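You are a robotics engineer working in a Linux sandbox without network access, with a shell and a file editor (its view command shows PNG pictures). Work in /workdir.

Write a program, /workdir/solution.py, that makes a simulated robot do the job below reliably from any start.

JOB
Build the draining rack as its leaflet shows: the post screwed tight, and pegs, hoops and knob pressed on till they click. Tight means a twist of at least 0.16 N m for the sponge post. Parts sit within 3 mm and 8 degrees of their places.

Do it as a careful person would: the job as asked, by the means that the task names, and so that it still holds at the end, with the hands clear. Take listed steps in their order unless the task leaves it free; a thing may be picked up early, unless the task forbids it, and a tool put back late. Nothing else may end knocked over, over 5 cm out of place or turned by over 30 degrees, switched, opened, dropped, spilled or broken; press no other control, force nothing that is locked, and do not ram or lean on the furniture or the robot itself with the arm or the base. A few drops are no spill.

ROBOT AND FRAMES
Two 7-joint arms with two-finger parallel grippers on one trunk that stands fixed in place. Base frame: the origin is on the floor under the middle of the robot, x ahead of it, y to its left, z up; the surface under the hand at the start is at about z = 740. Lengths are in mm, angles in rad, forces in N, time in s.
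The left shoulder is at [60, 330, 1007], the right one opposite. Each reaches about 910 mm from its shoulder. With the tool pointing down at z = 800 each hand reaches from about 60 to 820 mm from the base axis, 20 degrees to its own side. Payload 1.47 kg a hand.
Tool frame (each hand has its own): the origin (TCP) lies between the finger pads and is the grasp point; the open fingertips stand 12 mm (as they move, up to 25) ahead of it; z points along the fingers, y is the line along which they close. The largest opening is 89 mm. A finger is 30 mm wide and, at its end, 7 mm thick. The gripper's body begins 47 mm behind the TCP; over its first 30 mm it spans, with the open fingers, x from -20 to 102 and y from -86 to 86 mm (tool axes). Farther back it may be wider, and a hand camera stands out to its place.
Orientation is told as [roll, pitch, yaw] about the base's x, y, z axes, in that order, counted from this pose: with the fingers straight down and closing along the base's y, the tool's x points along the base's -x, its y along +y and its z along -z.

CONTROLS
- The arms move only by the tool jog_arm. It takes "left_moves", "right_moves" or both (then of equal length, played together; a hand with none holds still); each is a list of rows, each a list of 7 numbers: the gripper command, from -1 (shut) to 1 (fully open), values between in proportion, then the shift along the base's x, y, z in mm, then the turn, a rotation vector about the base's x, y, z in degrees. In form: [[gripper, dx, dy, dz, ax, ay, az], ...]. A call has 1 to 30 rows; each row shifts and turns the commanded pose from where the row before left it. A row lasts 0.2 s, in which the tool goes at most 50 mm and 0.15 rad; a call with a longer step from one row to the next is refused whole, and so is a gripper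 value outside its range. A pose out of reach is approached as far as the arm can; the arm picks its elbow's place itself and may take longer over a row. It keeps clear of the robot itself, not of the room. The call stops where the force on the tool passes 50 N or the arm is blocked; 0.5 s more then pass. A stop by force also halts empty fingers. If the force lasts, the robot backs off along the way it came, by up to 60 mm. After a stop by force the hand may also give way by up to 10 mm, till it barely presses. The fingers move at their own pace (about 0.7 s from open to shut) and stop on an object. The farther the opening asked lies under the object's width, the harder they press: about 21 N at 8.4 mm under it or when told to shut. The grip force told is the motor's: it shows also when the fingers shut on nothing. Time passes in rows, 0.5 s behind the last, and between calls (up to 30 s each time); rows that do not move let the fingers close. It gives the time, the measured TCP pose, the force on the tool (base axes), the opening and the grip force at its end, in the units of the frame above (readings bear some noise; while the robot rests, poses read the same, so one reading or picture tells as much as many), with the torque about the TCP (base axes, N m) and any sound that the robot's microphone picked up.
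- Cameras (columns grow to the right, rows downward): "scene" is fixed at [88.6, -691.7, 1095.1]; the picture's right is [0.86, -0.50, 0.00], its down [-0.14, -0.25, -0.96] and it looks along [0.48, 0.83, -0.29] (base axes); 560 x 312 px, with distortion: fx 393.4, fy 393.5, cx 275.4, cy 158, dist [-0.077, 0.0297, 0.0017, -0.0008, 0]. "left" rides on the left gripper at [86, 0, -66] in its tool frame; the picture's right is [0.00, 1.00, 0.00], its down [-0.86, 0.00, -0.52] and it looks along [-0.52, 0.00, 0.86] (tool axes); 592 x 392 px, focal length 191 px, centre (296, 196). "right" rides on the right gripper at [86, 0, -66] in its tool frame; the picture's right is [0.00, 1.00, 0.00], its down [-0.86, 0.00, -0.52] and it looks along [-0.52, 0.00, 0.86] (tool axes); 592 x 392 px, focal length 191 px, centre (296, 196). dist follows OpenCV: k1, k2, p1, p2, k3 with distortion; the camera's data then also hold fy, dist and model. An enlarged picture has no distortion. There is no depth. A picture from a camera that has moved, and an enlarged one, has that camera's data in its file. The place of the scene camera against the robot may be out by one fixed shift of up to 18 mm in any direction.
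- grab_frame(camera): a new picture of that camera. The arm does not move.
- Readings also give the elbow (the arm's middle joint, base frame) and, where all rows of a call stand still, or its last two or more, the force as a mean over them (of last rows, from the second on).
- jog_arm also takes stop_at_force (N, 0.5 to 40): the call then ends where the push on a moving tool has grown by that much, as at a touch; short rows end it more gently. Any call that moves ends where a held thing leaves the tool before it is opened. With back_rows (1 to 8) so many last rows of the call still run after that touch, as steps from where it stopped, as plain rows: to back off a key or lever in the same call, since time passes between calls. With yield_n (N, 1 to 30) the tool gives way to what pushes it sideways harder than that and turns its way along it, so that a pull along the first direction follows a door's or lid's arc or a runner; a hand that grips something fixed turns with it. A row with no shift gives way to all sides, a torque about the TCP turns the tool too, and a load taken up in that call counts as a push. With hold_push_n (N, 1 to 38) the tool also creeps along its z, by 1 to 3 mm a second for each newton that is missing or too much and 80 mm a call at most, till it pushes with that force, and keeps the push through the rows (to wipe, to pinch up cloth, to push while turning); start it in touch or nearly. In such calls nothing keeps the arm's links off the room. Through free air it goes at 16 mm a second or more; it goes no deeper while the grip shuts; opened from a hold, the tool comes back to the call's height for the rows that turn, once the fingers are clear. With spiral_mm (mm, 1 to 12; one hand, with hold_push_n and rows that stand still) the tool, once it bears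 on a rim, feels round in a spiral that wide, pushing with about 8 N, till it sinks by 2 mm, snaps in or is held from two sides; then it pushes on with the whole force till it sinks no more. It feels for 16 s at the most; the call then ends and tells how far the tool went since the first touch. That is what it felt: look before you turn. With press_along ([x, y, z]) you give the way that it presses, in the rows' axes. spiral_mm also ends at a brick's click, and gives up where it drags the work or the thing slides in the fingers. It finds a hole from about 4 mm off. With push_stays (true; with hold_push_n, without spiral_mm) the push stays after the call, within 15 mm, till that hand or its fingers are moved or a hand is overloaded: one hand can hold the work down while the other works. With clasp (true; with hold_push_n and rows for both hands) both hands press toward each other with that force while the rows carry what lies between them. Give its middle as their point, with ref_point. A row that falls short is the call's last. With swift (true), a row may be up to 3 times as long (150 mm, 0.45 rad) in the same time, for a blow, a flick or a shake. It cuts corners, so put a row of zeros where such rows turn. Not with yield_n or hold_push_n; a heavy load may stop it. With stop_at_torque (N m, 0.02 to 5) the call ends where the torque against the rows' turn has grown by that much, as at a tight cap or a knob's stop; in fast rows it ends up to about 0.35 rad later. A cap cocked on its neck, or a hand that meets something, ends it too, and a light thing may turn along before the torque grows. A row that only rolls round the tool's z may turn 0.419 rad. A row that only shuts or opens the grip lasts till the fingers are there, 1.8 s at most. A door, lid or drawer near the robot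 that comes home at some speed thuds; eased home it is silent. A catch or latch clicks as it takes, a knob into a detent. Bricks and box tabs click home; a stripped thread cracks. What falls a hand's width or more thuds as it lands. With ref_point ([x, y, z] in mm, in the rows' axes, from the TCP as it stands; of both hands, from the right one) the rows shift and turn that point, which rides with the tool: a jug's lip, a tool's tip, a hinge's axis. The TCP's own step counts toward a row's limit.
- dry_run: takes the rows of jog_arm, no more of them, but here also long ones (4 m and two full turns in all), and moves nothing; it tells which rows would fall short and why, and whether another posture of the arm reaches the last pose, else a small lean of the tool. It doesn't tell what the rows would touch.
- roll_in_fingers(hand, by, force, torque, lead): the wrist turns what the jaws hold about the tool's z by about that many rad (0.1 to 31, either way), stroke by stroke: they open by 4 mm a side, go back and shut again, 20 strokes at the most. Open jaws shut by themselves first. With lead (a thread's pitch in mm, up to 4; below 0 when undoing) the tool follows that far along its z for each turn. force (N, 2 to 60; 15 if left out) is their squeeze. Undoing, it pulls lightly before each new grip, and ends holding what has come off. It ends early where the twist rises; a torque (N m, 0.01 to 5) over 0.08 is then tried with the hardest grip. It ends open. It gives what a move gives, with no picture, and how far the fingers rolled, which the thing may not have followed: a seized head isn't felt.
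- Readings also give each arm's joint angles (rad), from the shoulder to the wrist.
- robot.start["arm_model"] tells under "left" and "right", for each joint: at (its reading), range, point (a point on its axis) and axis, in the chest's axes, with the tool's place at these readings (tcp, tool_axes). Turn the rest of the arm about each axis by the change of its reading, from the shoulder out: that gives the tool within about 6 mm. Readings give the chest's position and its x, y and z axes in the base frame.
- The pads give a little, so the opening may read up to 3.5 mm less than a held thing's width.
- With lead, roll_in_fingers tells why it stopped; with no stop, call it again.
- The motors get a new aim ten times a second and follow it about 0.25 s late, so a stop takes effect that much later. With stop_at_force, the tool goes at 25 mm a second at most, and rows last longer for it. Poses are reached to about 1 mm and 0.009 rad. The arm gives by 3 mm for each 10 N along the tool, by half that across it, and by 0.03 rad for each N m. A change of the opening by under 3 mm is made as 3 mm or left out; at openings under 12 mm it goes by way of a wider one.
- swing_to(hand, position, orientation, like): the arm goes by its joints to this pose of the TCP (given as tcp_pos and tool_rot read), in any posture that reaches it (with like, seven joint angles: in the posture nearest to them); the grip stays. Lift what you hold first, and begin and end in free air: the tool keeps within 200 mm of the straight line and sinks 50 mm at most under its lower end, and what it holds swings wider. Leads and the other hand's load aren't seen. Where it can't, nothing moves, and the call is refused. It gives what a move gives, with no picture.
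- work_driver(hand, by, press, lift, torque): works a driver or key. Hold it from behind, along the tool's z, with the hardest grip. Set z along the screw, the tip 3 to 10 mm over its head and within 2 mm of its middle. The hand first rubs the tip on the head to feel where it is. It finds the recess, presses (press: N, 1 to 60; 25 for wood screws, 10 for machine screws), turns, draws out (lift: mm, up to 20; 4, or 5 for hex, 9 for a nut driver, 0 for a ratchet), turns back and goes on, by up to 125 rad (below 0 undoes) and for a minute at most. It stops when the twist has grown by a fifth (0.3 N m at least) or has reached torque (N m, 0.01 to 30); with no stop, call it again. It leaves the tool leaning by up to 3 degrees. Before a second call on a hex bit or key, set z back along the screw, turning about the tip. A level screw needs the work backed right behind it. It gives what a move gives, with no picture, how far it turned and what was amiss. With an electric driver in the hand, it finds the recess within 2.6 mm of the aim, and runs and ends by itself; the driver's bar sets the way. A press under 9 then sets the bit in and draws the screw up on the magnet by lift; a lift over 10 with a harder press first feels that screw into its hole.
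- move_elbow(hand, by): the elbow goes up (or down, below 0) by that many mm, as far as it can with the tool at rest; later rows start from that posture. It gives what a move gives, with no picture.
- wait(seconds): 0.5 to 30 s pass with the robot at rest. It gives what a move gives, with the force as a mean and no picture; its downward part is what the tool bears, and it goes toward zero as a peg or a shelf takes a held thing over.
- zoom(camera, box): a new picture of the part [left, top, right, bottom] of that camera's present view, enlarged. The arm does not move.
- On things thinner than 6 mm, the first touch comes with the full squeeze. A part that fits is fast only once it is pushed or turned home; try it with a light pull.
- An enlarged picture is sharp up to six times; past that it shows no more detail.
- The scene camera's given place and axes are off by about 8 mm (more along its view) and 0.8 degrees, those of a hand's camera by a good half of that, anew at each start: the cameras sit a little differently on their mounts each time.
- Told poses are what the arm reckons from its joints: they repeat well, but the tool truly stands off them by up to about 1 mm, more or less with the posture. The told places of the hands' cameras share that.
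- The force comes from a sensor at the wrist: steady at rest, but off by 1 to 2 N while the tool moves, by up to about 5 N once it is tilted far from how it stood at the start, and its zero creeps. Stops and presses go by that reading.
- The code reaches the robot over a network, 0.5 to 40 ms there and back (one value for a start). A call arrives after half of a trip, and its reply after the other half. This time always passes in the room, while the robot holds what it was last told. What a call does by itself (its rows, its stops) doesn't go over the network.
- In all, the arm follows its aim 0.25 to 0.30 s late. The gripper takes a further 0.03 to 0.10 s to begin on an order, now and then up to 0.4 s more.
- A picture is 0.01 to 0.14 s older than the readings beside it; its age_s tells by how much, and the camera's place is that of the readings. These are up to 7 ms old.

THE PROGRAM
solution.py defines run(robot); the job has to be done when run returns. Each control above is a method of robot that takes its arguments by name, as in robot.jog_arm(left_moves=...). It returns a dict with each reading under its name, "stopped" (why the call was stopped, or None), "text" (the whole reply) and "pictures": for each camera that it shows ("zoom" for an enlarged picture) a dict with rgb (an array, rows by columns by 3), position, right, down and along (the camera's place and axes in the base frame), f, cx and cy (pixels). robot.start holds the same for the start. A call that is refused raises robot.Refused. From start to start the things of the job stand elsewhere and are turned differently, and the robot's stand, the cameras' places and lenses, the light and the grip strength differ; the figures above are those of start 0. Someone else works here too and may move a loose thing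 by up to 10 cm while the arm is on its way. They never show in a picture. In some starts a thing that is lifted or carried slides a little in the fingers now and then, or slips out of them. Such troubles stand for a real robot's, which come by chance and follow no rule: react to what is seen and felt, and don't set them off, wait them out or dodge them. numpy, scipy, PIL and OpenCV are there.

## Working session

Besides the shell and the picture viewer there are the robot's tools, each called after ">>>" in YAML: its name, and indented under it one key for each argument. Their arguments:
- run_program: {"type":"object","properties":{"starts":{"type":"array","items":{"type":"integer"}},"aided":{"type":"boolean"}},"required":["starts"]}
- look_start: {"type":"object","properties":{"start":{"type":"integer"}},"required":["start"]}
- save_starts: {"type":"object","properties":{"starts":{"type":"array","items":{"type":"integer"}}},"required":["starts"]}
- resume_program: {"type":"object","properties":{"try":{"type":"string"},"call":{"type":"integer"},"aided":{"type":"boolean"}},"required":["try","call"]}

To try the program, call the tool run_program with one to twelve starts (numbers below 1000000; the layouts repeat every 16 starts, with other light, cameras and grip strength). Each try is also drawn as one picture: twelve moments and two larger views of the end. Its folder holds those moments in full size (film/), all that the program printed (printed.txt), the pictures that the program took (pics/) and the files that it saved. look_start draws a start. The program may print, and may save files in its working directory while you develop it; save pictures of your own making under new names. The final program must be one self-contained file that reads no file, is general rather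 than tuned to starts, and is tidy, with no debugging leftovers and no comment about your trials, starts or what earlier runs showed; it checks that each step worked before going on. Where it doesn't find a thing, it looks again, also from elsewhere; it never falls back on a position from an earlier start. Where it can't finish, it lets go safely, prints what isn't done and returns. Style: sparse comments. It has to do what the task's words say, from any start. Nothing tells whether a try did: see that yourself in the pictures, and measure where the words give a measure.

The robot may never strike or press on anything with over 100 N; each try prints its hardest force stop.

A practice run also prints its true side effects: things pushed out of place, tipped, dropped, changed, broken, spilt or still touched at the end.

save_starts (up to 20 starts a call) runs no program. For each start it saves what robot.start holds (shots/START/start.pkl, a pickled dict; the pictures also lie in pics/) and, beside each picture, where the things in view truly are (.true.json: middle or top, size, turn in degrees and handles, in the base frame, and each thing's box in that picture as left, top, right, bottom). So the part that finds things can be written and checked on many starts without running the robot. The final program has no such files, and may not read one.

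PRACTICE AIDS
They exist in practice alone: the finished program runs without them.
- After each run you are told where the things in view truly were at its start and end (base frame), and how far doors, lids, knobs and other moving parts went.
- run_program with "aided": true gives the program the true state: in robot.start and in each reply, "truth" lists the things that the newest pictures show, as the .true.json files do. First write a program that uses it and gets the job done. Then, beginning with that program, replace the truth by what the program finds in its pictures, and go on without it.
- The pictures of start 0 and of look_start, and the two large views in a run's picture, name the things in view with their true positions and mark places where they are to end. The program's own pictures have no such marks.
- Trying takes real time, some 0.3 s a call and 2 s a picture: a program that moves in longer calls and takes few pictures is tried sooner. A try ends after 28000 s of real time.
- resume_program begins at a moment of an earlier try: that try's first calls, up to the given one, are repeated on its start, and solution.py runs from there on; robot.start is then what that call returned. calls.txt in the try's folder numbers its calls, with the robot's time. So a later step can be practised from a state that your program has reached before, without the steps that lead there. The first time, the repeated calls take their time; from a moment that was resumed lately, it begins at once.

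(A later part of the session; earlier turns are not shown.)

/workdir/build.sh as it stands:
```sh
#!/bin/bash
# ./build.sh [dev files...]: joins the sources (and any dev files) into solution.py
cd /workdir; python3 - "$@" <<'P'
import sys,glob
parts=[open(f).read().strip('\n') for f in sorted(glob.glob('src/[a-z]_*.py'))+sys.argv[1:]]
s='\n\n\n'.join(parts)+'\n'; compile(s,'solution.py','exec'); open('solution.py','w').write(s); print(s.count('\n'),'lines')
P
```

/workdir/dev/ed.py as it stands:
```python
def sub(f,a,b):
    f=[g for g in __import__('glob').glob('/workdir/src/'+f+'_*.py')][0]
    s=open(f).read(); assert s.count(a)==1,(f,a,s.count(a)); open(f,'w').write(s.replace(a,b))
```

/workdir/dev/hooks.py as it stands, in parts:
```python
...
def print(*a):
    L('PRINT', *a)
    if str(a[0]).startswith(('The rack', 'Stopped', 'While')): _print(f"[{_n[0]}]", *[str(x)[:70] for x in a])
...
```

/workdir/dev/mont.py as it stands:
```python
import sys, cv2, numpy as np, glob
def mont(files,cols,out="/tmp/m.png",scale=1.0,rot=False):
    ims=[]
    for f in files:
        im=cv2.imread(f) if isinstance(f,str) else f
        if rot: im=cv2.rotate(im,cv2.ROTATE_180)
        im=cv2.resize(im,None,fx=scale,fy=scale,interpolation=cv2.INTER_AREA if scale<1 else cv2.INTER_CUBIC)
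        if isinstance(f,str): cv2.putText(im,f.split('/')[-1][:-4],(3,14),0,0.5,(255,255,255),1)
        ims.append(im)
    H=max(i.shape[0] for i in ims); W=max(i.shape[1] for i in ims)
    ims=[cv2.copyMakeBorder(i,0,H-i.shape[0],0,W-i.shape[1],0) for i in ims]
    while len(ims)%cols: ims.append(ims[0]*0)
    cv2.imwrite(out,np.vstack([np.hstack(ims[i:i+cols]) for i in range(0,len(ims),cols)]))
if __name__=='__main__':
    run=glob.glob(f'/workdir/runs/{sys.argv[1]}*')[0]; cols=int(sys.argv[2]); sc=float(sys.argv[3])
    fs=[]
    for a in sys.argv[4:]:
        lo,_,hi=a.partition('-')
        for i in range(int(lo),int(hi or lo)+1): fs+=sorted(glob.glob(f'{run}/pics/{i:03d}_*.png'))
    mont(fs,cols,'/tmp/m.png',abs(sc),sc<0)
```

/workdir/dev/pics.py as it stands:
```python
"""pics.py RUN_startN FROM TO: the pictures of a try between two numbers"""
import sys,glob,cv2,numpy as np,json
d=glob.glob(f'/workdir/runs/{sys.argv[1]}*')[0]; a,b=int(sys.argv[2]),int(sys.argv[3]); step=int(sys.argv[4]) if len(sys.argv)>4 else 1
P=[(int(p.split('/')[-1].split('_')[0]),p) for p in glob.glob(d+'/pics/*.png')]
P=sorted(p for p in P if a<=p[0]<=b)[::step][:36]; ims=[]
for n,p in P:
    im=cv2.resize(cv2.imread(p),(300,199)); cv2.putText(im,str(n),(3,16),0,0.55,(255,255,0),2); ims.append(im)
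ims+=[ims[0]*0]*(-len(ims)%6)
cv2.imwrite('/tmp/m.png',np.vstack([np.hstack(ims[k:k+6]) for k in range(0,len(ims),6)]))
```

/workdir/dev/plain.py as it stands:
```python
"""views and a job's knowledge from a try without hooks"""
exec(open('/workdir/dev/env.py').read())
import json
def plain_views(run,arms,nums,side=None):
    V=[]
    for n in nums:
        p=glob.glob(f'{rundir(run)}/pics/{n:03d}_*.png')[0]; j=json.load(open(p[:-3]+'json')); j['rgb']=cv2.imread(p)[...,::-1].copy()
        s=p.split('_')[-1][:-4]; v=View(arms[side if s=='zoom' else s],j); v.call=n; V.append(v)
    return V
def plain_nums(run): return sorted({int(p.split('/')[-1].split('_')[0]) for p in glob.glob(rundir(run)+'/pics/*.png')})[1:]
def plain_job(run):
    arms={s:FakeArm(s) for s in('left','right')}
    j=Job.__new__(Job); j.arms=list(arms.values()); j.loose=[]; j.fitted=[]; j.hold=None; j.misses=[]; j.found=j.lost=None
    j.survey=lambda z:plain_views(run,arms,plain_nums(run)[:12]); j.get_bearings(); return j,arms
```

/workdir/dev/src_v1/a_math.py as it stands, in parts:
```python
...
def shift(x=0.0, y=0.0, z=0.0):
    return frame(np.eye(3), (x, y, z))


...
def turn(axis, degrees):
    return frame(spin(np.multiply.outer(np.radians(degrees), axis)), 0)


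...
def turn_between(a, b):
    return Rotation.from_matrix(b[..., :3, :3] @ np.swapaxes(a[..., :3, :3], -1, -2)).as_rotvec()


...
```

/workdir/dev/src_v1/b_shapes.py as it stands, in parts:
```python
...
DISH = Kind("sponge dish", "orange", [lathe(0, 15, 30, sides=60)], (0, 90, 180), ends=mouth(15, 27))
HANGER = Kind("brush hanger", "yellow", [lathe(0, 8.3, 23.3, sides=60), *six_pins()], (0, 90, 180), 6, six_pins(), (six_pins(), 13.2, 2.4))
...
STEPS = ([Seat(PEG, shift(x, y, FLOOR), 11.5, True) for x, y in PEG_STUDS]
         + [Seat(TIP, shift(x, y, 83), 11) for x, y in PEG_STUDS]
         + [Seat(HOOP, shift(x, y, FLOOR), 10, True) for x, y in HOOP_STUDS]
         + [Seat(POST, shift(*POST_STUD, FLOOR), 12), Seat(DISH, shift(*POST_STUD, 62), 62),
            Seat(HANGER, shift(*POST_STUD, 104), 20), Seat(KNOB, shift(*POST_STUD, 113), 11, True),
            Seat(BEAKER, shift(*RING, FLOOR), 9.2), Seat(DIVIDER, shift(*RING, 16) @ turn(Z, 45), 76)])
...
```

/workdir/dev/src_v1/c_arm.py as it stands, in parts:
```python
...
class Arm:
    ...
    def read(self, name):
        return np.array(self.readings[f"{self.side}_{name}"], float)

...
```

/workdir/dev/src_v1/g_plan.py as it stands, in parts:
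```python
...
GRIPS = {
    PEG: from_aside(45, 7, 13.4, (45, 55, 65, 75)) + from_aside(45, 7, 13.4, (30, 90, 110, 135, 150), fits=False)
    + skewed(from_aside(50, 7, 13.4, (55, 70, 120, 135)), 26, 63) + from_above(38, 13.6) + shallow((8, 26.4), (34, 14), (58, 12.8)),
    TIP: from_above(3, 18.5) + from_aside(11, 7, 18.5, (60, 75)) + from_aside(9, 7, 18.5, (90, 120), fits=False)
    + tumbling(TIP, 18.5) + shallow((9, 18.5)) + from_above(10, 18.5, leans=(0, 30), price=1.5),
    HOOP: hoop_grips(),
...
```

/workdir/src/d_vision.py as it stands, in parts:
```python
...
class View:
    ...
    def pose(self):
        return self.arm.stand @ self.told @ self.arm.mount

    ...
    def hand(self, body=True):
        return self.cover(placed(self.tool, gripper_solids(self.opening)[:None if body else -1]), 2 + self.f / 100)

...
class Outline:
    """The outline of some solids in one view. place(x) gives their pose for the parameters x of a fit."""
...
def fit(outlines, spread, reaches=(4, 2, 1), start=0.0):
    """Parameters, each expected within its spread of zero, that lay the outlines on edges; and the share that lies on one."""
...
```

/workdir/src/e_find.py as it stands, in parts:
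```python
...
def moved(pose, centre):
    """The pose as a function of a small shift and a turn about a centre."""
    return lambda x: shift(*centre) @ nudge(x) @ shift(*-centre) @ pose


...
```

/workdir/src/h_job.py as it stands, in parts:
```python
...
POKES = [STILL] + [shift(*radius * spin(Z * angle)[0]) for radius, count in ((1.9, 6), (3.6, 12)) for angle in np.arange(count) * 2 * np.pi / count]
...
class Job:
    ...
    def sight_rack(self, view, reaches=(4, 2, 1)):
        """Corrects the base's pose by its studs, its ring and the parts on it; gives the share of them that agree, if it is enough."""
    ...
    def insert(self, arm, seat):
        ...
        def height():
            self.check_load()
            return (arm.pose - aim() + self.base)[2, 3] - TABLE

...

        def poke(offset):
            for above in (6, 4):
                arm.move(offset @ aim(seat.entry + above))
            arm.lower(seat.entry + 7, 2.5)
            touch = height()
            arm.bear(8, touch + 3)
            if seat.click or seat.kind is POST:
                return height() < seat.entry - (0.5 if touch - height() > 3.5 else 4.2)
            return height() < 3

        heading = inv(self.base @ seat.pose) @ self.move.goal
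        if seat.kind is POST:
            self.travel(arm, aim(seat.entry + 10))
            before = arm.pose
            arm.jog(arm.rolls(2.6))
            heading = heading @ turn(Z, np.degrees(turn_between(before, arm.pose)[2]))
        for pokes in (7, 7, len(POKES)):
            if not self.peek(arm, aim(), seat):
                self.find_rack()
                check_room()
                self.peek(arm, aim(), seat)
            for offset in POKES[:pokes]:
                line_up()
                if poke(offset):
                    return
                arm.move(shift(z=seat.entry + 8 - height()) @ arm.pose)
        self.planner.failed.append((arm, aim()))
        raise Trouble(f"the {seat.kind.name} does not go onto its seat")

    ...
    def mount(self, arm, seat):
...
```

View /tmp/m.png

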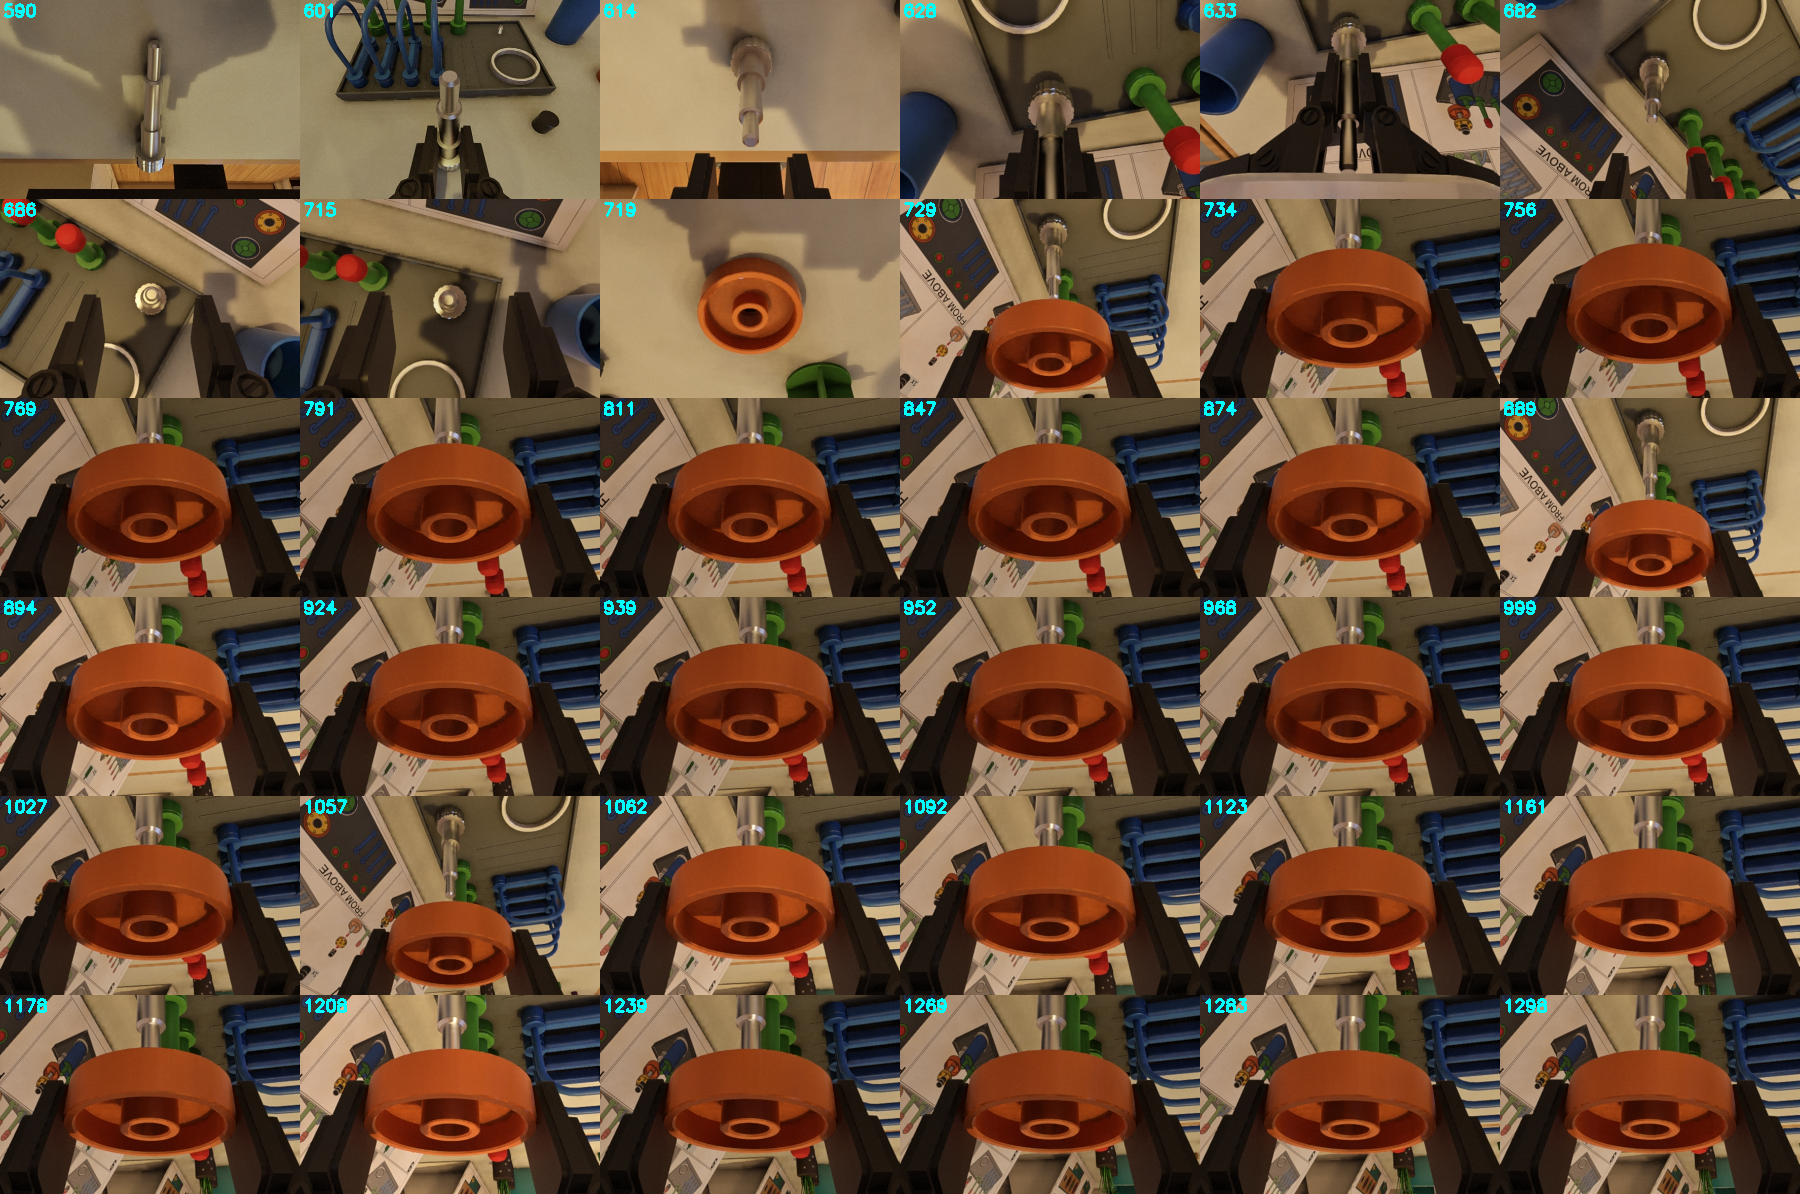

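```bash
cd /workdir && cat dev/env.py | head -60; sed -n 245,335p src/e_find.py | grep -n "def calibrate" -A32
```

```text
import glob,sys,types,pickle,time
sys.path.insert(0,'/workdir/dev')
for _f in sorted(glob.glob('/workdir/src/[a-z]_*.py')): exec(compile(open(_f).read(),_f,'exec'))
from mont import mont
np.set_printoptions(precision=2,suppress=True,linewidth=190)
KINDS={k.name:k for k in KIT}
class FakeArm:
    def __init__(s,side,st=None,opening=89):
        s.side=side; s.mount=s.stand=np.eye(4); s.white=None; s.opening=opening
        if st: s.__dict__.update(st)
def pickles(path):
    out=[]
    with open(path,'rb') as f:
        while True:
            try: out.append(pickle.load(f))
            except EOFError: return out
def rundir(run): return glob.glob(f'/workdir/runs/{run}*')[0]
_E={}
def load_views(run,c0=0,c1=1e9,keep=lambda e:True):
    if run not in _E: _E.clear(); _E[run]=pickles(rundir(run)+'/views.pkl')
    E=_E[run]; last=E[-1]['state']; V=[]
    for e in E:
        if not(c0<=e["state"]["call"]<=c1 and keep(e)): continue
        st=e['state']; s=e['side']; p=dict(e['pic']); p['rgb']=cv2.imdecode(p['rgb'],1)
        a=FakeArm(s,last['arms'][s],st['readings'][s+'_grip_width']); v=View(a,p); v.state=st; v.stack=e['stack']; v.truth=e['truth']; v.call=st['call']; V.append(v)
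    return V
def fake_job(st):
    j=Job.__new__(Job); j.base=st['base']; j.leaflet=Part(LEAFLET,st['leaflet']); j.loose=[Part(KINDS[n],p) for n,p in st['loose']]
    j.fitted=[STEPS[i] for i in st['fitted']]; j.hold=st['hold']; j.found=j.lost=None; j.tight=False; j.unheard=0; j.misses=[]; j.area=st['area']; j.bounds=st['bounds']; j.move=None
    if st['move']: k=KINDS[st['move'][0]]; j.move=types.SimpleNamespace(part=Part(k,np.eye(4)),grip=Grip(**st['move'][1]) if isinstance(st['move'][1],dict) else GRIPS[k][st['move'][1]])
    return j
def draw(view,outs,xs,S=1,crop=None):
    im=cv2.resize(view.rgb[...,::-1],None,fx=S,fy=S,interpolation=cv2.INTER_CUBIC); allp=[]
    for o,x in zip(outs,xs):
        if o.view is not view: continue
        o.match(x,1); ok=o.agrees(x); px=(view.pixels(apply(o.to_camera(x),o.points))+.5)*S-.5; allp+=list(px)
        for (u,v),k in zip(px,ok):
            if 0<=u<im.shape[1]-1 and 0<=v<im.shape[0]-1: cv2.circle(im,(int(round(u)),int(round(v))),S//3,(255,255,0) if k else (255,0,255),-1)
    if crop and allp:
        a=np.maximum(np.min(allp,0)-crop,0).astype(int); b=(np.max(allp,0)+crop).astype(int); im=im[a[1]:b[1],a[0]:b[0]]
    return im
def show_parts(view,parts,S=1,crop=None):
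    return draw(view,[Outline(view,p.kind.solids,p.kind.colour,lambda x,p=p:p.pose) for p in parts],[None]*len(parts),S,crop)
def real_job(S):
    j=fake_job(S); j.clutter=cv2.imdecode(S['clutter'],0); j.arms=[]; rd=dict(S['readings'])
    for side in('left','right'):
        a=Arm.__new__(Arm); a.side=side; a.readings=rd; a.outward=1 if side=='left' else -1
        a.zero,a.limits,a.pivots,a.axes,a.tool,_=S['model'][side]; a.__dict__.update(S['arms'][side]); j.arms.append(a)
    j.planner=Planner(j.arms); j.busy=None; return j
def rack_overlay(v,j,S=2,crop=None):
    outs=[Outline(v,s,'white',lambda x:j.base) for s in(STUD_TOPS,RING_TOP)]+[Outline(v,p.kind.solids,p.kind.colour,lambda x,p=p:p.pose) for p in j.rack()]
    if j.hold is not None: outs.append(Outline(v,j.move.part.kind.solids,j.move.part.kind.colour,lambda x:v.tool@j.hold))
    return draw(v,outs,[None]*len(outs),S,crop)

def state_at(run,call): return [s for s in pickles(rundir(run)+'/states.pkl') if s['call']<=call][-1]
def true(v,name): return [t for t in v.truth or () if name in t['name']]
def sheet(ims,cols=3,size=(592,392)):
    ims=[cv2.resize(i,size) if size else i for i in ims]; h=max(i.shape[0] for i in ims); w=max(i.shape[1] for i in ims)
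    ims=[np.pad(i,((0,h-i.shape[0]),(0,w-i.shape[1]),(0,0))) for i in ims]; ims+=[ims[0]*0]*(-len(ims)%cols)
    cv2.imwrite('/tmp/m.png',np.vstack([np.hstack(ims[k:k+cols]) for k in range(0,len(ims),cols)]))
57:def calibrate(arm, views, base):
58-    """Finds how the camera sits on this hand, from the fingers and the base. Gives the base's pose as this arm sees it."""
59-    def seen_from(view, pose):
60-        return lambda x: view.pose @ inv(nudge(x[:6])) @ inv(view.pose) @ pose(x)
61-
62-    def tray(x):
63-        return shift(*x[6:9]) @ base @ turn(Z, x[9])
64-
65-    for reaches in ((12, 8, 5), (4, 3, 2, 1)):
66-        outlines = []
67-        for view in views:
68-            root = view.cover(placed(view.tool, [box((-20, 20), (-90, 90), (-60, fingertip(view.opening) - 33))]))
69-            outlines += [Outline(view, finger_solids(view.opening), "black", seen_from(view, lambda x, tool=view.tool: tool), root, 0.2),
70-                         Outline(view, STUD_TOPS + RING_TOP, "white", seen_from(view, tray), None, 0.25)]
71-            if reaches[0] > 10:
72-                outlines.append(Outline(view, [TRAY], "grey", seen_from(view, tray), None, 1))
73-        x, _ = fit(outlines, [5] * 3 + [0.012] * 3 + [8, 8, 0.5, 2], reaches)
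74-        base, arm.mount = tray(x), arm.mount @ nudge(x[:6])
75-    return base
76-
77-
78-def table_colour(views):
79-    spots = np.array([(x, y, TABLE) for x in range(450, 760, 10) for y in range(-300, 300, 10)])
80-    colours = np.vstack([sample(view.smooth, pixels[view.contains(pixels)])[:, 0] for view in views for pixels in [view.project(spots)]])
81-    order = np.argsort(colours.sum(1))
82-    return np.median(colours[order[int(0.55 * len(order)):int(0.9 * len(order))]], 0)
83-
84-
```

```bash
cd /workdir && cat > dev/t143.py <<'E'
exec(open('/workdir/dev/plain.py').read())
run='045_start143'
j,arms=plain_job(run)
print('survey base',j.base[:3,3],{s:a.stand[:3,3] for s,a in arms.items()})
true=shift(662,-8,740)@turn(Z,-88)
if true[:3,0]@j.base[:3,0]<0: true=true@turn(Z,180)
j.loose=[]; j.fitted=STEPS[:13]
def dish(v,kind,entry,seat):
    start=true@seat.pose@shift(z=entry+10)
    place=moved(start,start[:3,3])
    best=None
    for dz in(0,-4,4):
        x,q=fit([Outline(v,kind.solids,kind.colour,place,v.hand(body=False),0.08)]+[Outline(v,[f],'white',place,v.hand(body=False),0.15) for f in kind.faces],(4,4,6,.05,.05,0),(8,5,3,2,1),np.array([0,0,dz,0,0,0.]))
        if best is None or q>best[1]: best=x,q
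    return best
for n in(682,686,715,729,889,1057):
    arms['right'].opening=60 if n>720 else 44
    v=plain_views(run,arms,[n],'right')[0]; j.base=true.copy(); j.hold=None
    for _ in range(4): q=j.sight_rack(v)
    print(n,'rack',(j.base-true)[:3,3],round(q,2))
for n in(734,756,769,894,1062,1208):
    arms['right'].opening=60
    v=plain_views(run,arms,[n],'right')[0]; print(n,'dish',*dish(v,DISH,62,STEPS[13]))
for n in(2438,2452,2466,2677,2946,2961):
    arms['right'].opening=47
    v=plain_views(run,arms,[n],'right')[0]; print(n,'hanger',*dish(v,HANGER,20,STEPS[14]))
E
timeout 500 python3 dev/t143.py; python3 dev/pics.py 045_start143 2290 3030
```

```text
survey base [660.53  -4.83 740.  ] {'left': array([-0.95, -0.5 , -0.  ]), 'right': array([ 0.95,  0.5 , -0.15])}
682 rack [-4.94  2.39  4.31] 0.67
686 rack [-0.04  3.48  2.47] 0.76
715 rack [-0.21  3.86  2.85] 0.82
729 rack [0. 0. 0.] 0
889 rack [-4.93  1.31  3.54] 0.48
1057 rack [-5.09  0.91  3.22] 0.49
734 dish [-3.81  1.73  7.03 -0.02  0.    0.  ] 0.9692307692307692
756 dish [-3.71  1.64  5.48 -0.02  0.    0.  ] 0.9692307692307692
769 dish [-3.1   1.32  5.   -0.02  0.    0.  ] 0.9692307692307692
894 dish [-3.53  1.94  3.39 -0.01  0.    0.  ] 0.9534883720930233
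1062 dish [-3.29  1.83  4.12 -0.02  0.    0.  ] 0.9140625
1208 dish [-3.21  1.89  3.19 -0.01  0.    0.  ] 0.9354838709677419
2438 hanger [ 2.68 -1.79  5.67 -0.    0.01  0.  ] 0.8608695652173913
2452 hanger [ 3.45 -2.79  4.48 -0.01 -0.01  0.  ] 0.9137931034482759
2466 hanger [ 2.68 -3.35  3.59 -0.   -0.01  0.  ] 0.8695652173913043
2677 hanger [ 1.2  -3.16  3.72  0.    0.    0.  ] 0.8521739130434782
2946 hanger [ 1.95 -4.18  3.09  0.    0.01  0.  ] 0.853448275862069
2961 hanger [ 0.45 -3.92  3.74  0.    0.    0.  ] 0.8421052631578947
```

View /tmp/m.png

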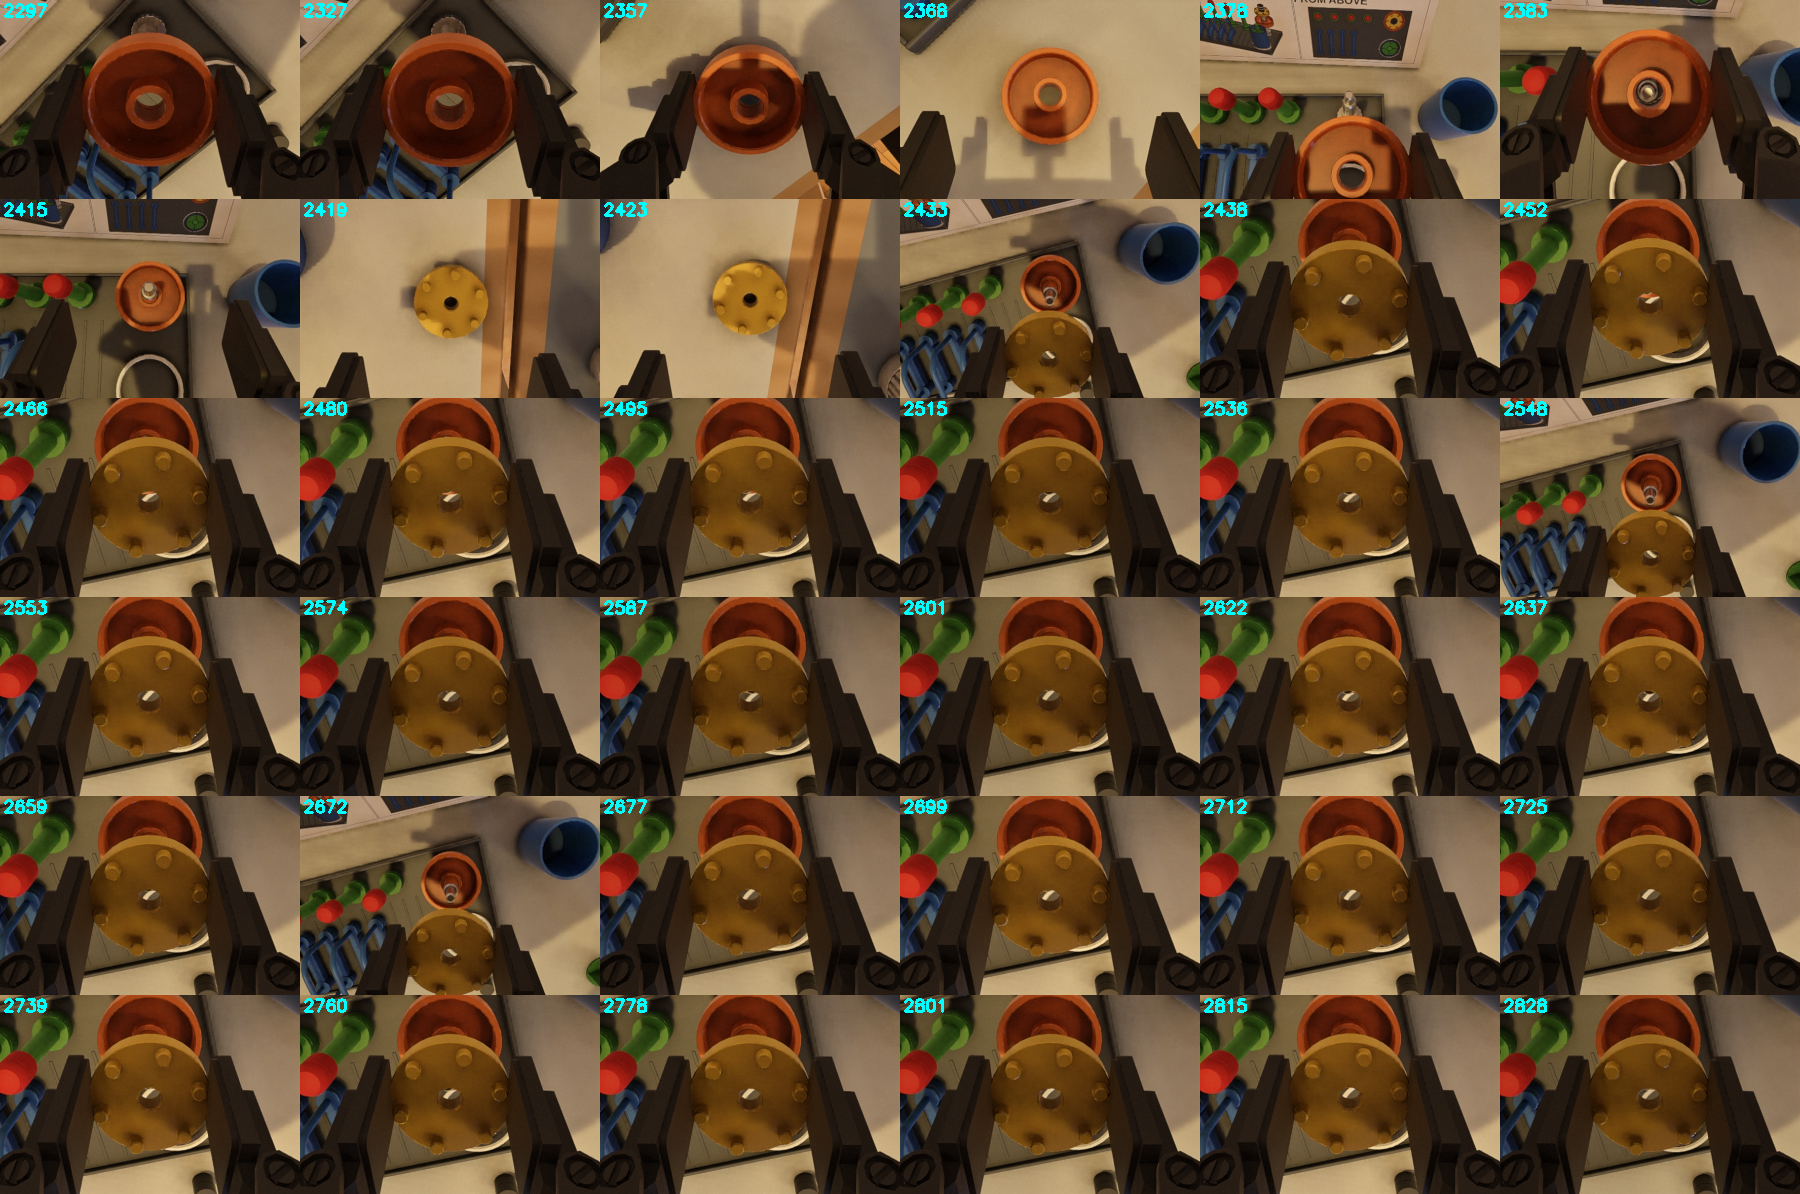

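```bash
cd /workdir && cp solution.py dev/final_v2.py && cp -r src dev/src_v2 && sed -n 758,800p runs/045_start143/calls.txt | awk '{printf "%s:%s:%s ", $1,$2,$4} END{print ""}'; cat > solution.py <<'E'
def run(robot):
    for key in ("right_tcp_pos", "right_tool_rot", "right_contact_force", "right_grip_width"):
        print(key, robot.start[key])
    robot.grab_frame(camera="right")
E
```

```text
758:745.2:jog_arm 759:746.3:wait 760:746.4:zoom 761:747.2:jog_arm 762:747.9:jog_arm 763:750.3:jog_arm 764:751.1:jog_arm 765:751.9:jog_arm 766:752.6:jog_arm 767:753.4:jog_arm 768:754.2:jog_arm 769:755.0:jog_arm 770:755.7:jog_arm 771:756.7:jog_arm 772:757.5:jog_arm 773:758.2:jog_arm 774:759.0:jog_arm 775:759.8:jog_arm 776:760.6:jog_arm 777:761.4:jog_arm 778:762.1:jog_arm 779:762.9:jog_arm 780:763.7:jog_arm 781:764.4:jog_arm 782:765.2:jog_arm 783:766.0:jog_arm 784:766.8:jog_arm 785:767.5:jog_arm 786:768.3:jog_arm 787:769.1:jog_arm 788:769.8:jog_arm 789:770.8:jog_arm 790:772.0:jog_arm 791:772.0:dry_run 792:773.0:jog_arm 793:773.8:jog_arm 794:774.9:wait 795:774.9:zoom 796:775.7:jog_arm 797:776.5:jog_arm 798:780.6:jog_arm 799:781.4:jog_arm 800:782.1:jog_arm 
```

>>> resume_program:
  try: "045_start143"
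  call: 788

```text
start 143: the program ran to its end; ended at 770 s after 1 calls; force stops 0; side effects: dr dish is still touched; picture: runs/046_start143/film.png
truly, at the start (base frame, mm): draining rack base middle [661.0, -2.0, 752.0], turned -88.0 degrees; peg tip middle [439.0, 144.0, 750.0], turned 79.0 degrees; peg tip middle [477.0, -33.0, 750.0], turned 2.0 degrees; peg tip middle [516.0, 328.0, 750.0], turned -14.0 degrees; peg tip middle [541.0, -181.0, 750.0], turned -119.0 degrees; cutlery beaker middle [725.0, -218.0, 780.0], turned -53.0 degrees; cutlery divider middle [522.0, -289.0, 788.0], turned 172.0 degrees; sponge dish middle [609.0, -258.0, 747.0], turned 162.0 degrees; brush hanger middle [691.0, -338.0, 747.0], turned 172.0 degrees; plate hoop middle [778.0, 321.0, 779.0], turned -86.0 degrees; plate hoop middle [809.0, 276.0, 779.0], turned -87.0 degrees; plate hoop middle [687.0, 241.0, 779.0], turned -102.0 degrees; plate hoop middle [701.0, 183.0, 779.0], turned -98.0 degrees; cup peg middle [509.0, 250.0, 750.0], turned 141.0 degrees; cup peg middle [450.0, 339.0, 750.0], turned 127.0 degrees; cup peg middle [592.0, 220.0, 750.0], turned -168.0 degrees
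truly, at the end (base frame, mm): draining rack base middle [660.0, -3.0, 752.0], turned -88.0 degrees; peg tip middle [715.0, 23.0, 833.0], turned 21.0 degrees; peg tip middle [713.0, 115.0, 833.0], turned -11.0 degrees; peg tip middle [714.0, 69.0, 833.0], turned 3.0 degrees; peg tip middle [718.0, -23.0, 833.0], turned -147.0 degrees; cutlery beaker middle [725.0, -218.0, 780.0], turned -53.0 degrees; cutlery divider middle [522.0, -289.0, 788.0], turned 172.0 degrees; sponge dish middle [714.0, -96.0, 810.0], turned 74.0 degrees; brush hanger middle [691.0, -338.0, 747.0], turned 172.0 degrees; plate hoop middle [632.0, 78.0, 791.0], turned -88.0 degrees; plate hoop middle [634.0, 10.0, 791.0], turned -88.0 degrees; plate hoop middle [630.0, 112.0, 791.0], turned -88.0 degrees; plate hoop middle [633.0, 44.0, 791.0], turned -88.0 degrees; cup peg middle [713.0, 115.0, 793.0], turned -174.0 degrees; cup peg middle [717.0, -23.0, 793.0], turned -174.0 degrees; cup peg middle [714.0, 69.0, 793.0], turned -121.0 degrees
right_tcp_pos [713.6, -94.3, 830.5]
right_tool_rot [0.0, -0.265, 1.358]
right_contact_force [-1.6, -1.0, 9.8]
right_grip_width 59.9
```

```bash
cd /workdir && cp dev/final_v2.py solution.py && md5sum solution.py
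```

```text
b7ee584adea8d72e2084be6df13c34da  solution.py
```

```bash
cd /workdir && python3 - <<'E'
exec(open('/workdir/dev/ed.py').read())
sub('h', "        def poke(offset):\n", "        def poke(offset, slack):\n")
sub('h', "            return height() < 3\n", "            return height() < np.clip(seat.entry / 3, 3, 8) + slack\n")
sub('h', "        for pokes in (7, 7, len(POKES)):\n", "        for pokes, slack in ((7, 0), (7, 1.5), (len(POKES), 1.5)):\n")
sub('h', "                if poke(offset):\n", "                if poke(offset, slack):\n")
E
./build.sh && diff dev/final_v2.py solution.py; python3 -m py_compile solution.py && cat > dev/t143b.py <<'E'
exec(open('/workdir/dev/plain.py').read())
run='045_start143'
j,arms=plain_job(run)
for s,a in arms.items(): print(s,'mount',a.mount[:3,3],np.degrees(turn_between(np.eye(4),a.mount)))
print('nominal TCP heights over the dish bottom',[round(g.pose[2,3],1) for g in GRIPS[DISH][:5]],'measured',830.5-802)
arms['right'].opening=59.9
v=plain_views(run,arms,[811],'right')[0]
start=shift(714,-96,874+3)
place=moved(start,start[:3,3])
x,q=fit([Outline(v,DISH.solids,DISH.colour,place,v.hand(body=False),0.08)]+[Outline(v,[f],'white',place,v.hand(body=False),0.15) for f in DISH.faces],(4,4,6,.05,.05,0),(8,5,3,2,1))
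print('seen TCP height over the dish bottom',(v.tool-place(x))[2,3],q)
E
timeout 120 python3 dev/t143b.py
```

```text
2029 lines
1836c1836
<         def poke(offset):
---
>         def poke(offset, slack):
1844c1844
<             return height() < 3
---
>             return height() < np.clip(seat.entry / 3, 3, 8) + slack
1852c1852
<         for pokes in (7, 7, len(POKES)):
---
>         for pokes, slack in ((7, 0), (7, 1.5), (len(POKES), 1.5)):
1859c1859
<                 if poke(offset):
---
>                 if poke(offset, slack):
left mount [-0.76 -2.06  4.56] [-0.28  0.61 -0.17]
right mount [-0.71  2.46 -5.29] [ 0.15  0.03 -0.28]
nominal TCP heights over the dish bottom [np.float64(23.8), np.float64(27.1), np.float64(27.1), np.float64(28.8), np.float64(28.8)] measured 28.5
seen TCP height over the dish bottom 24.6656375531378 0.9694656488549618
```

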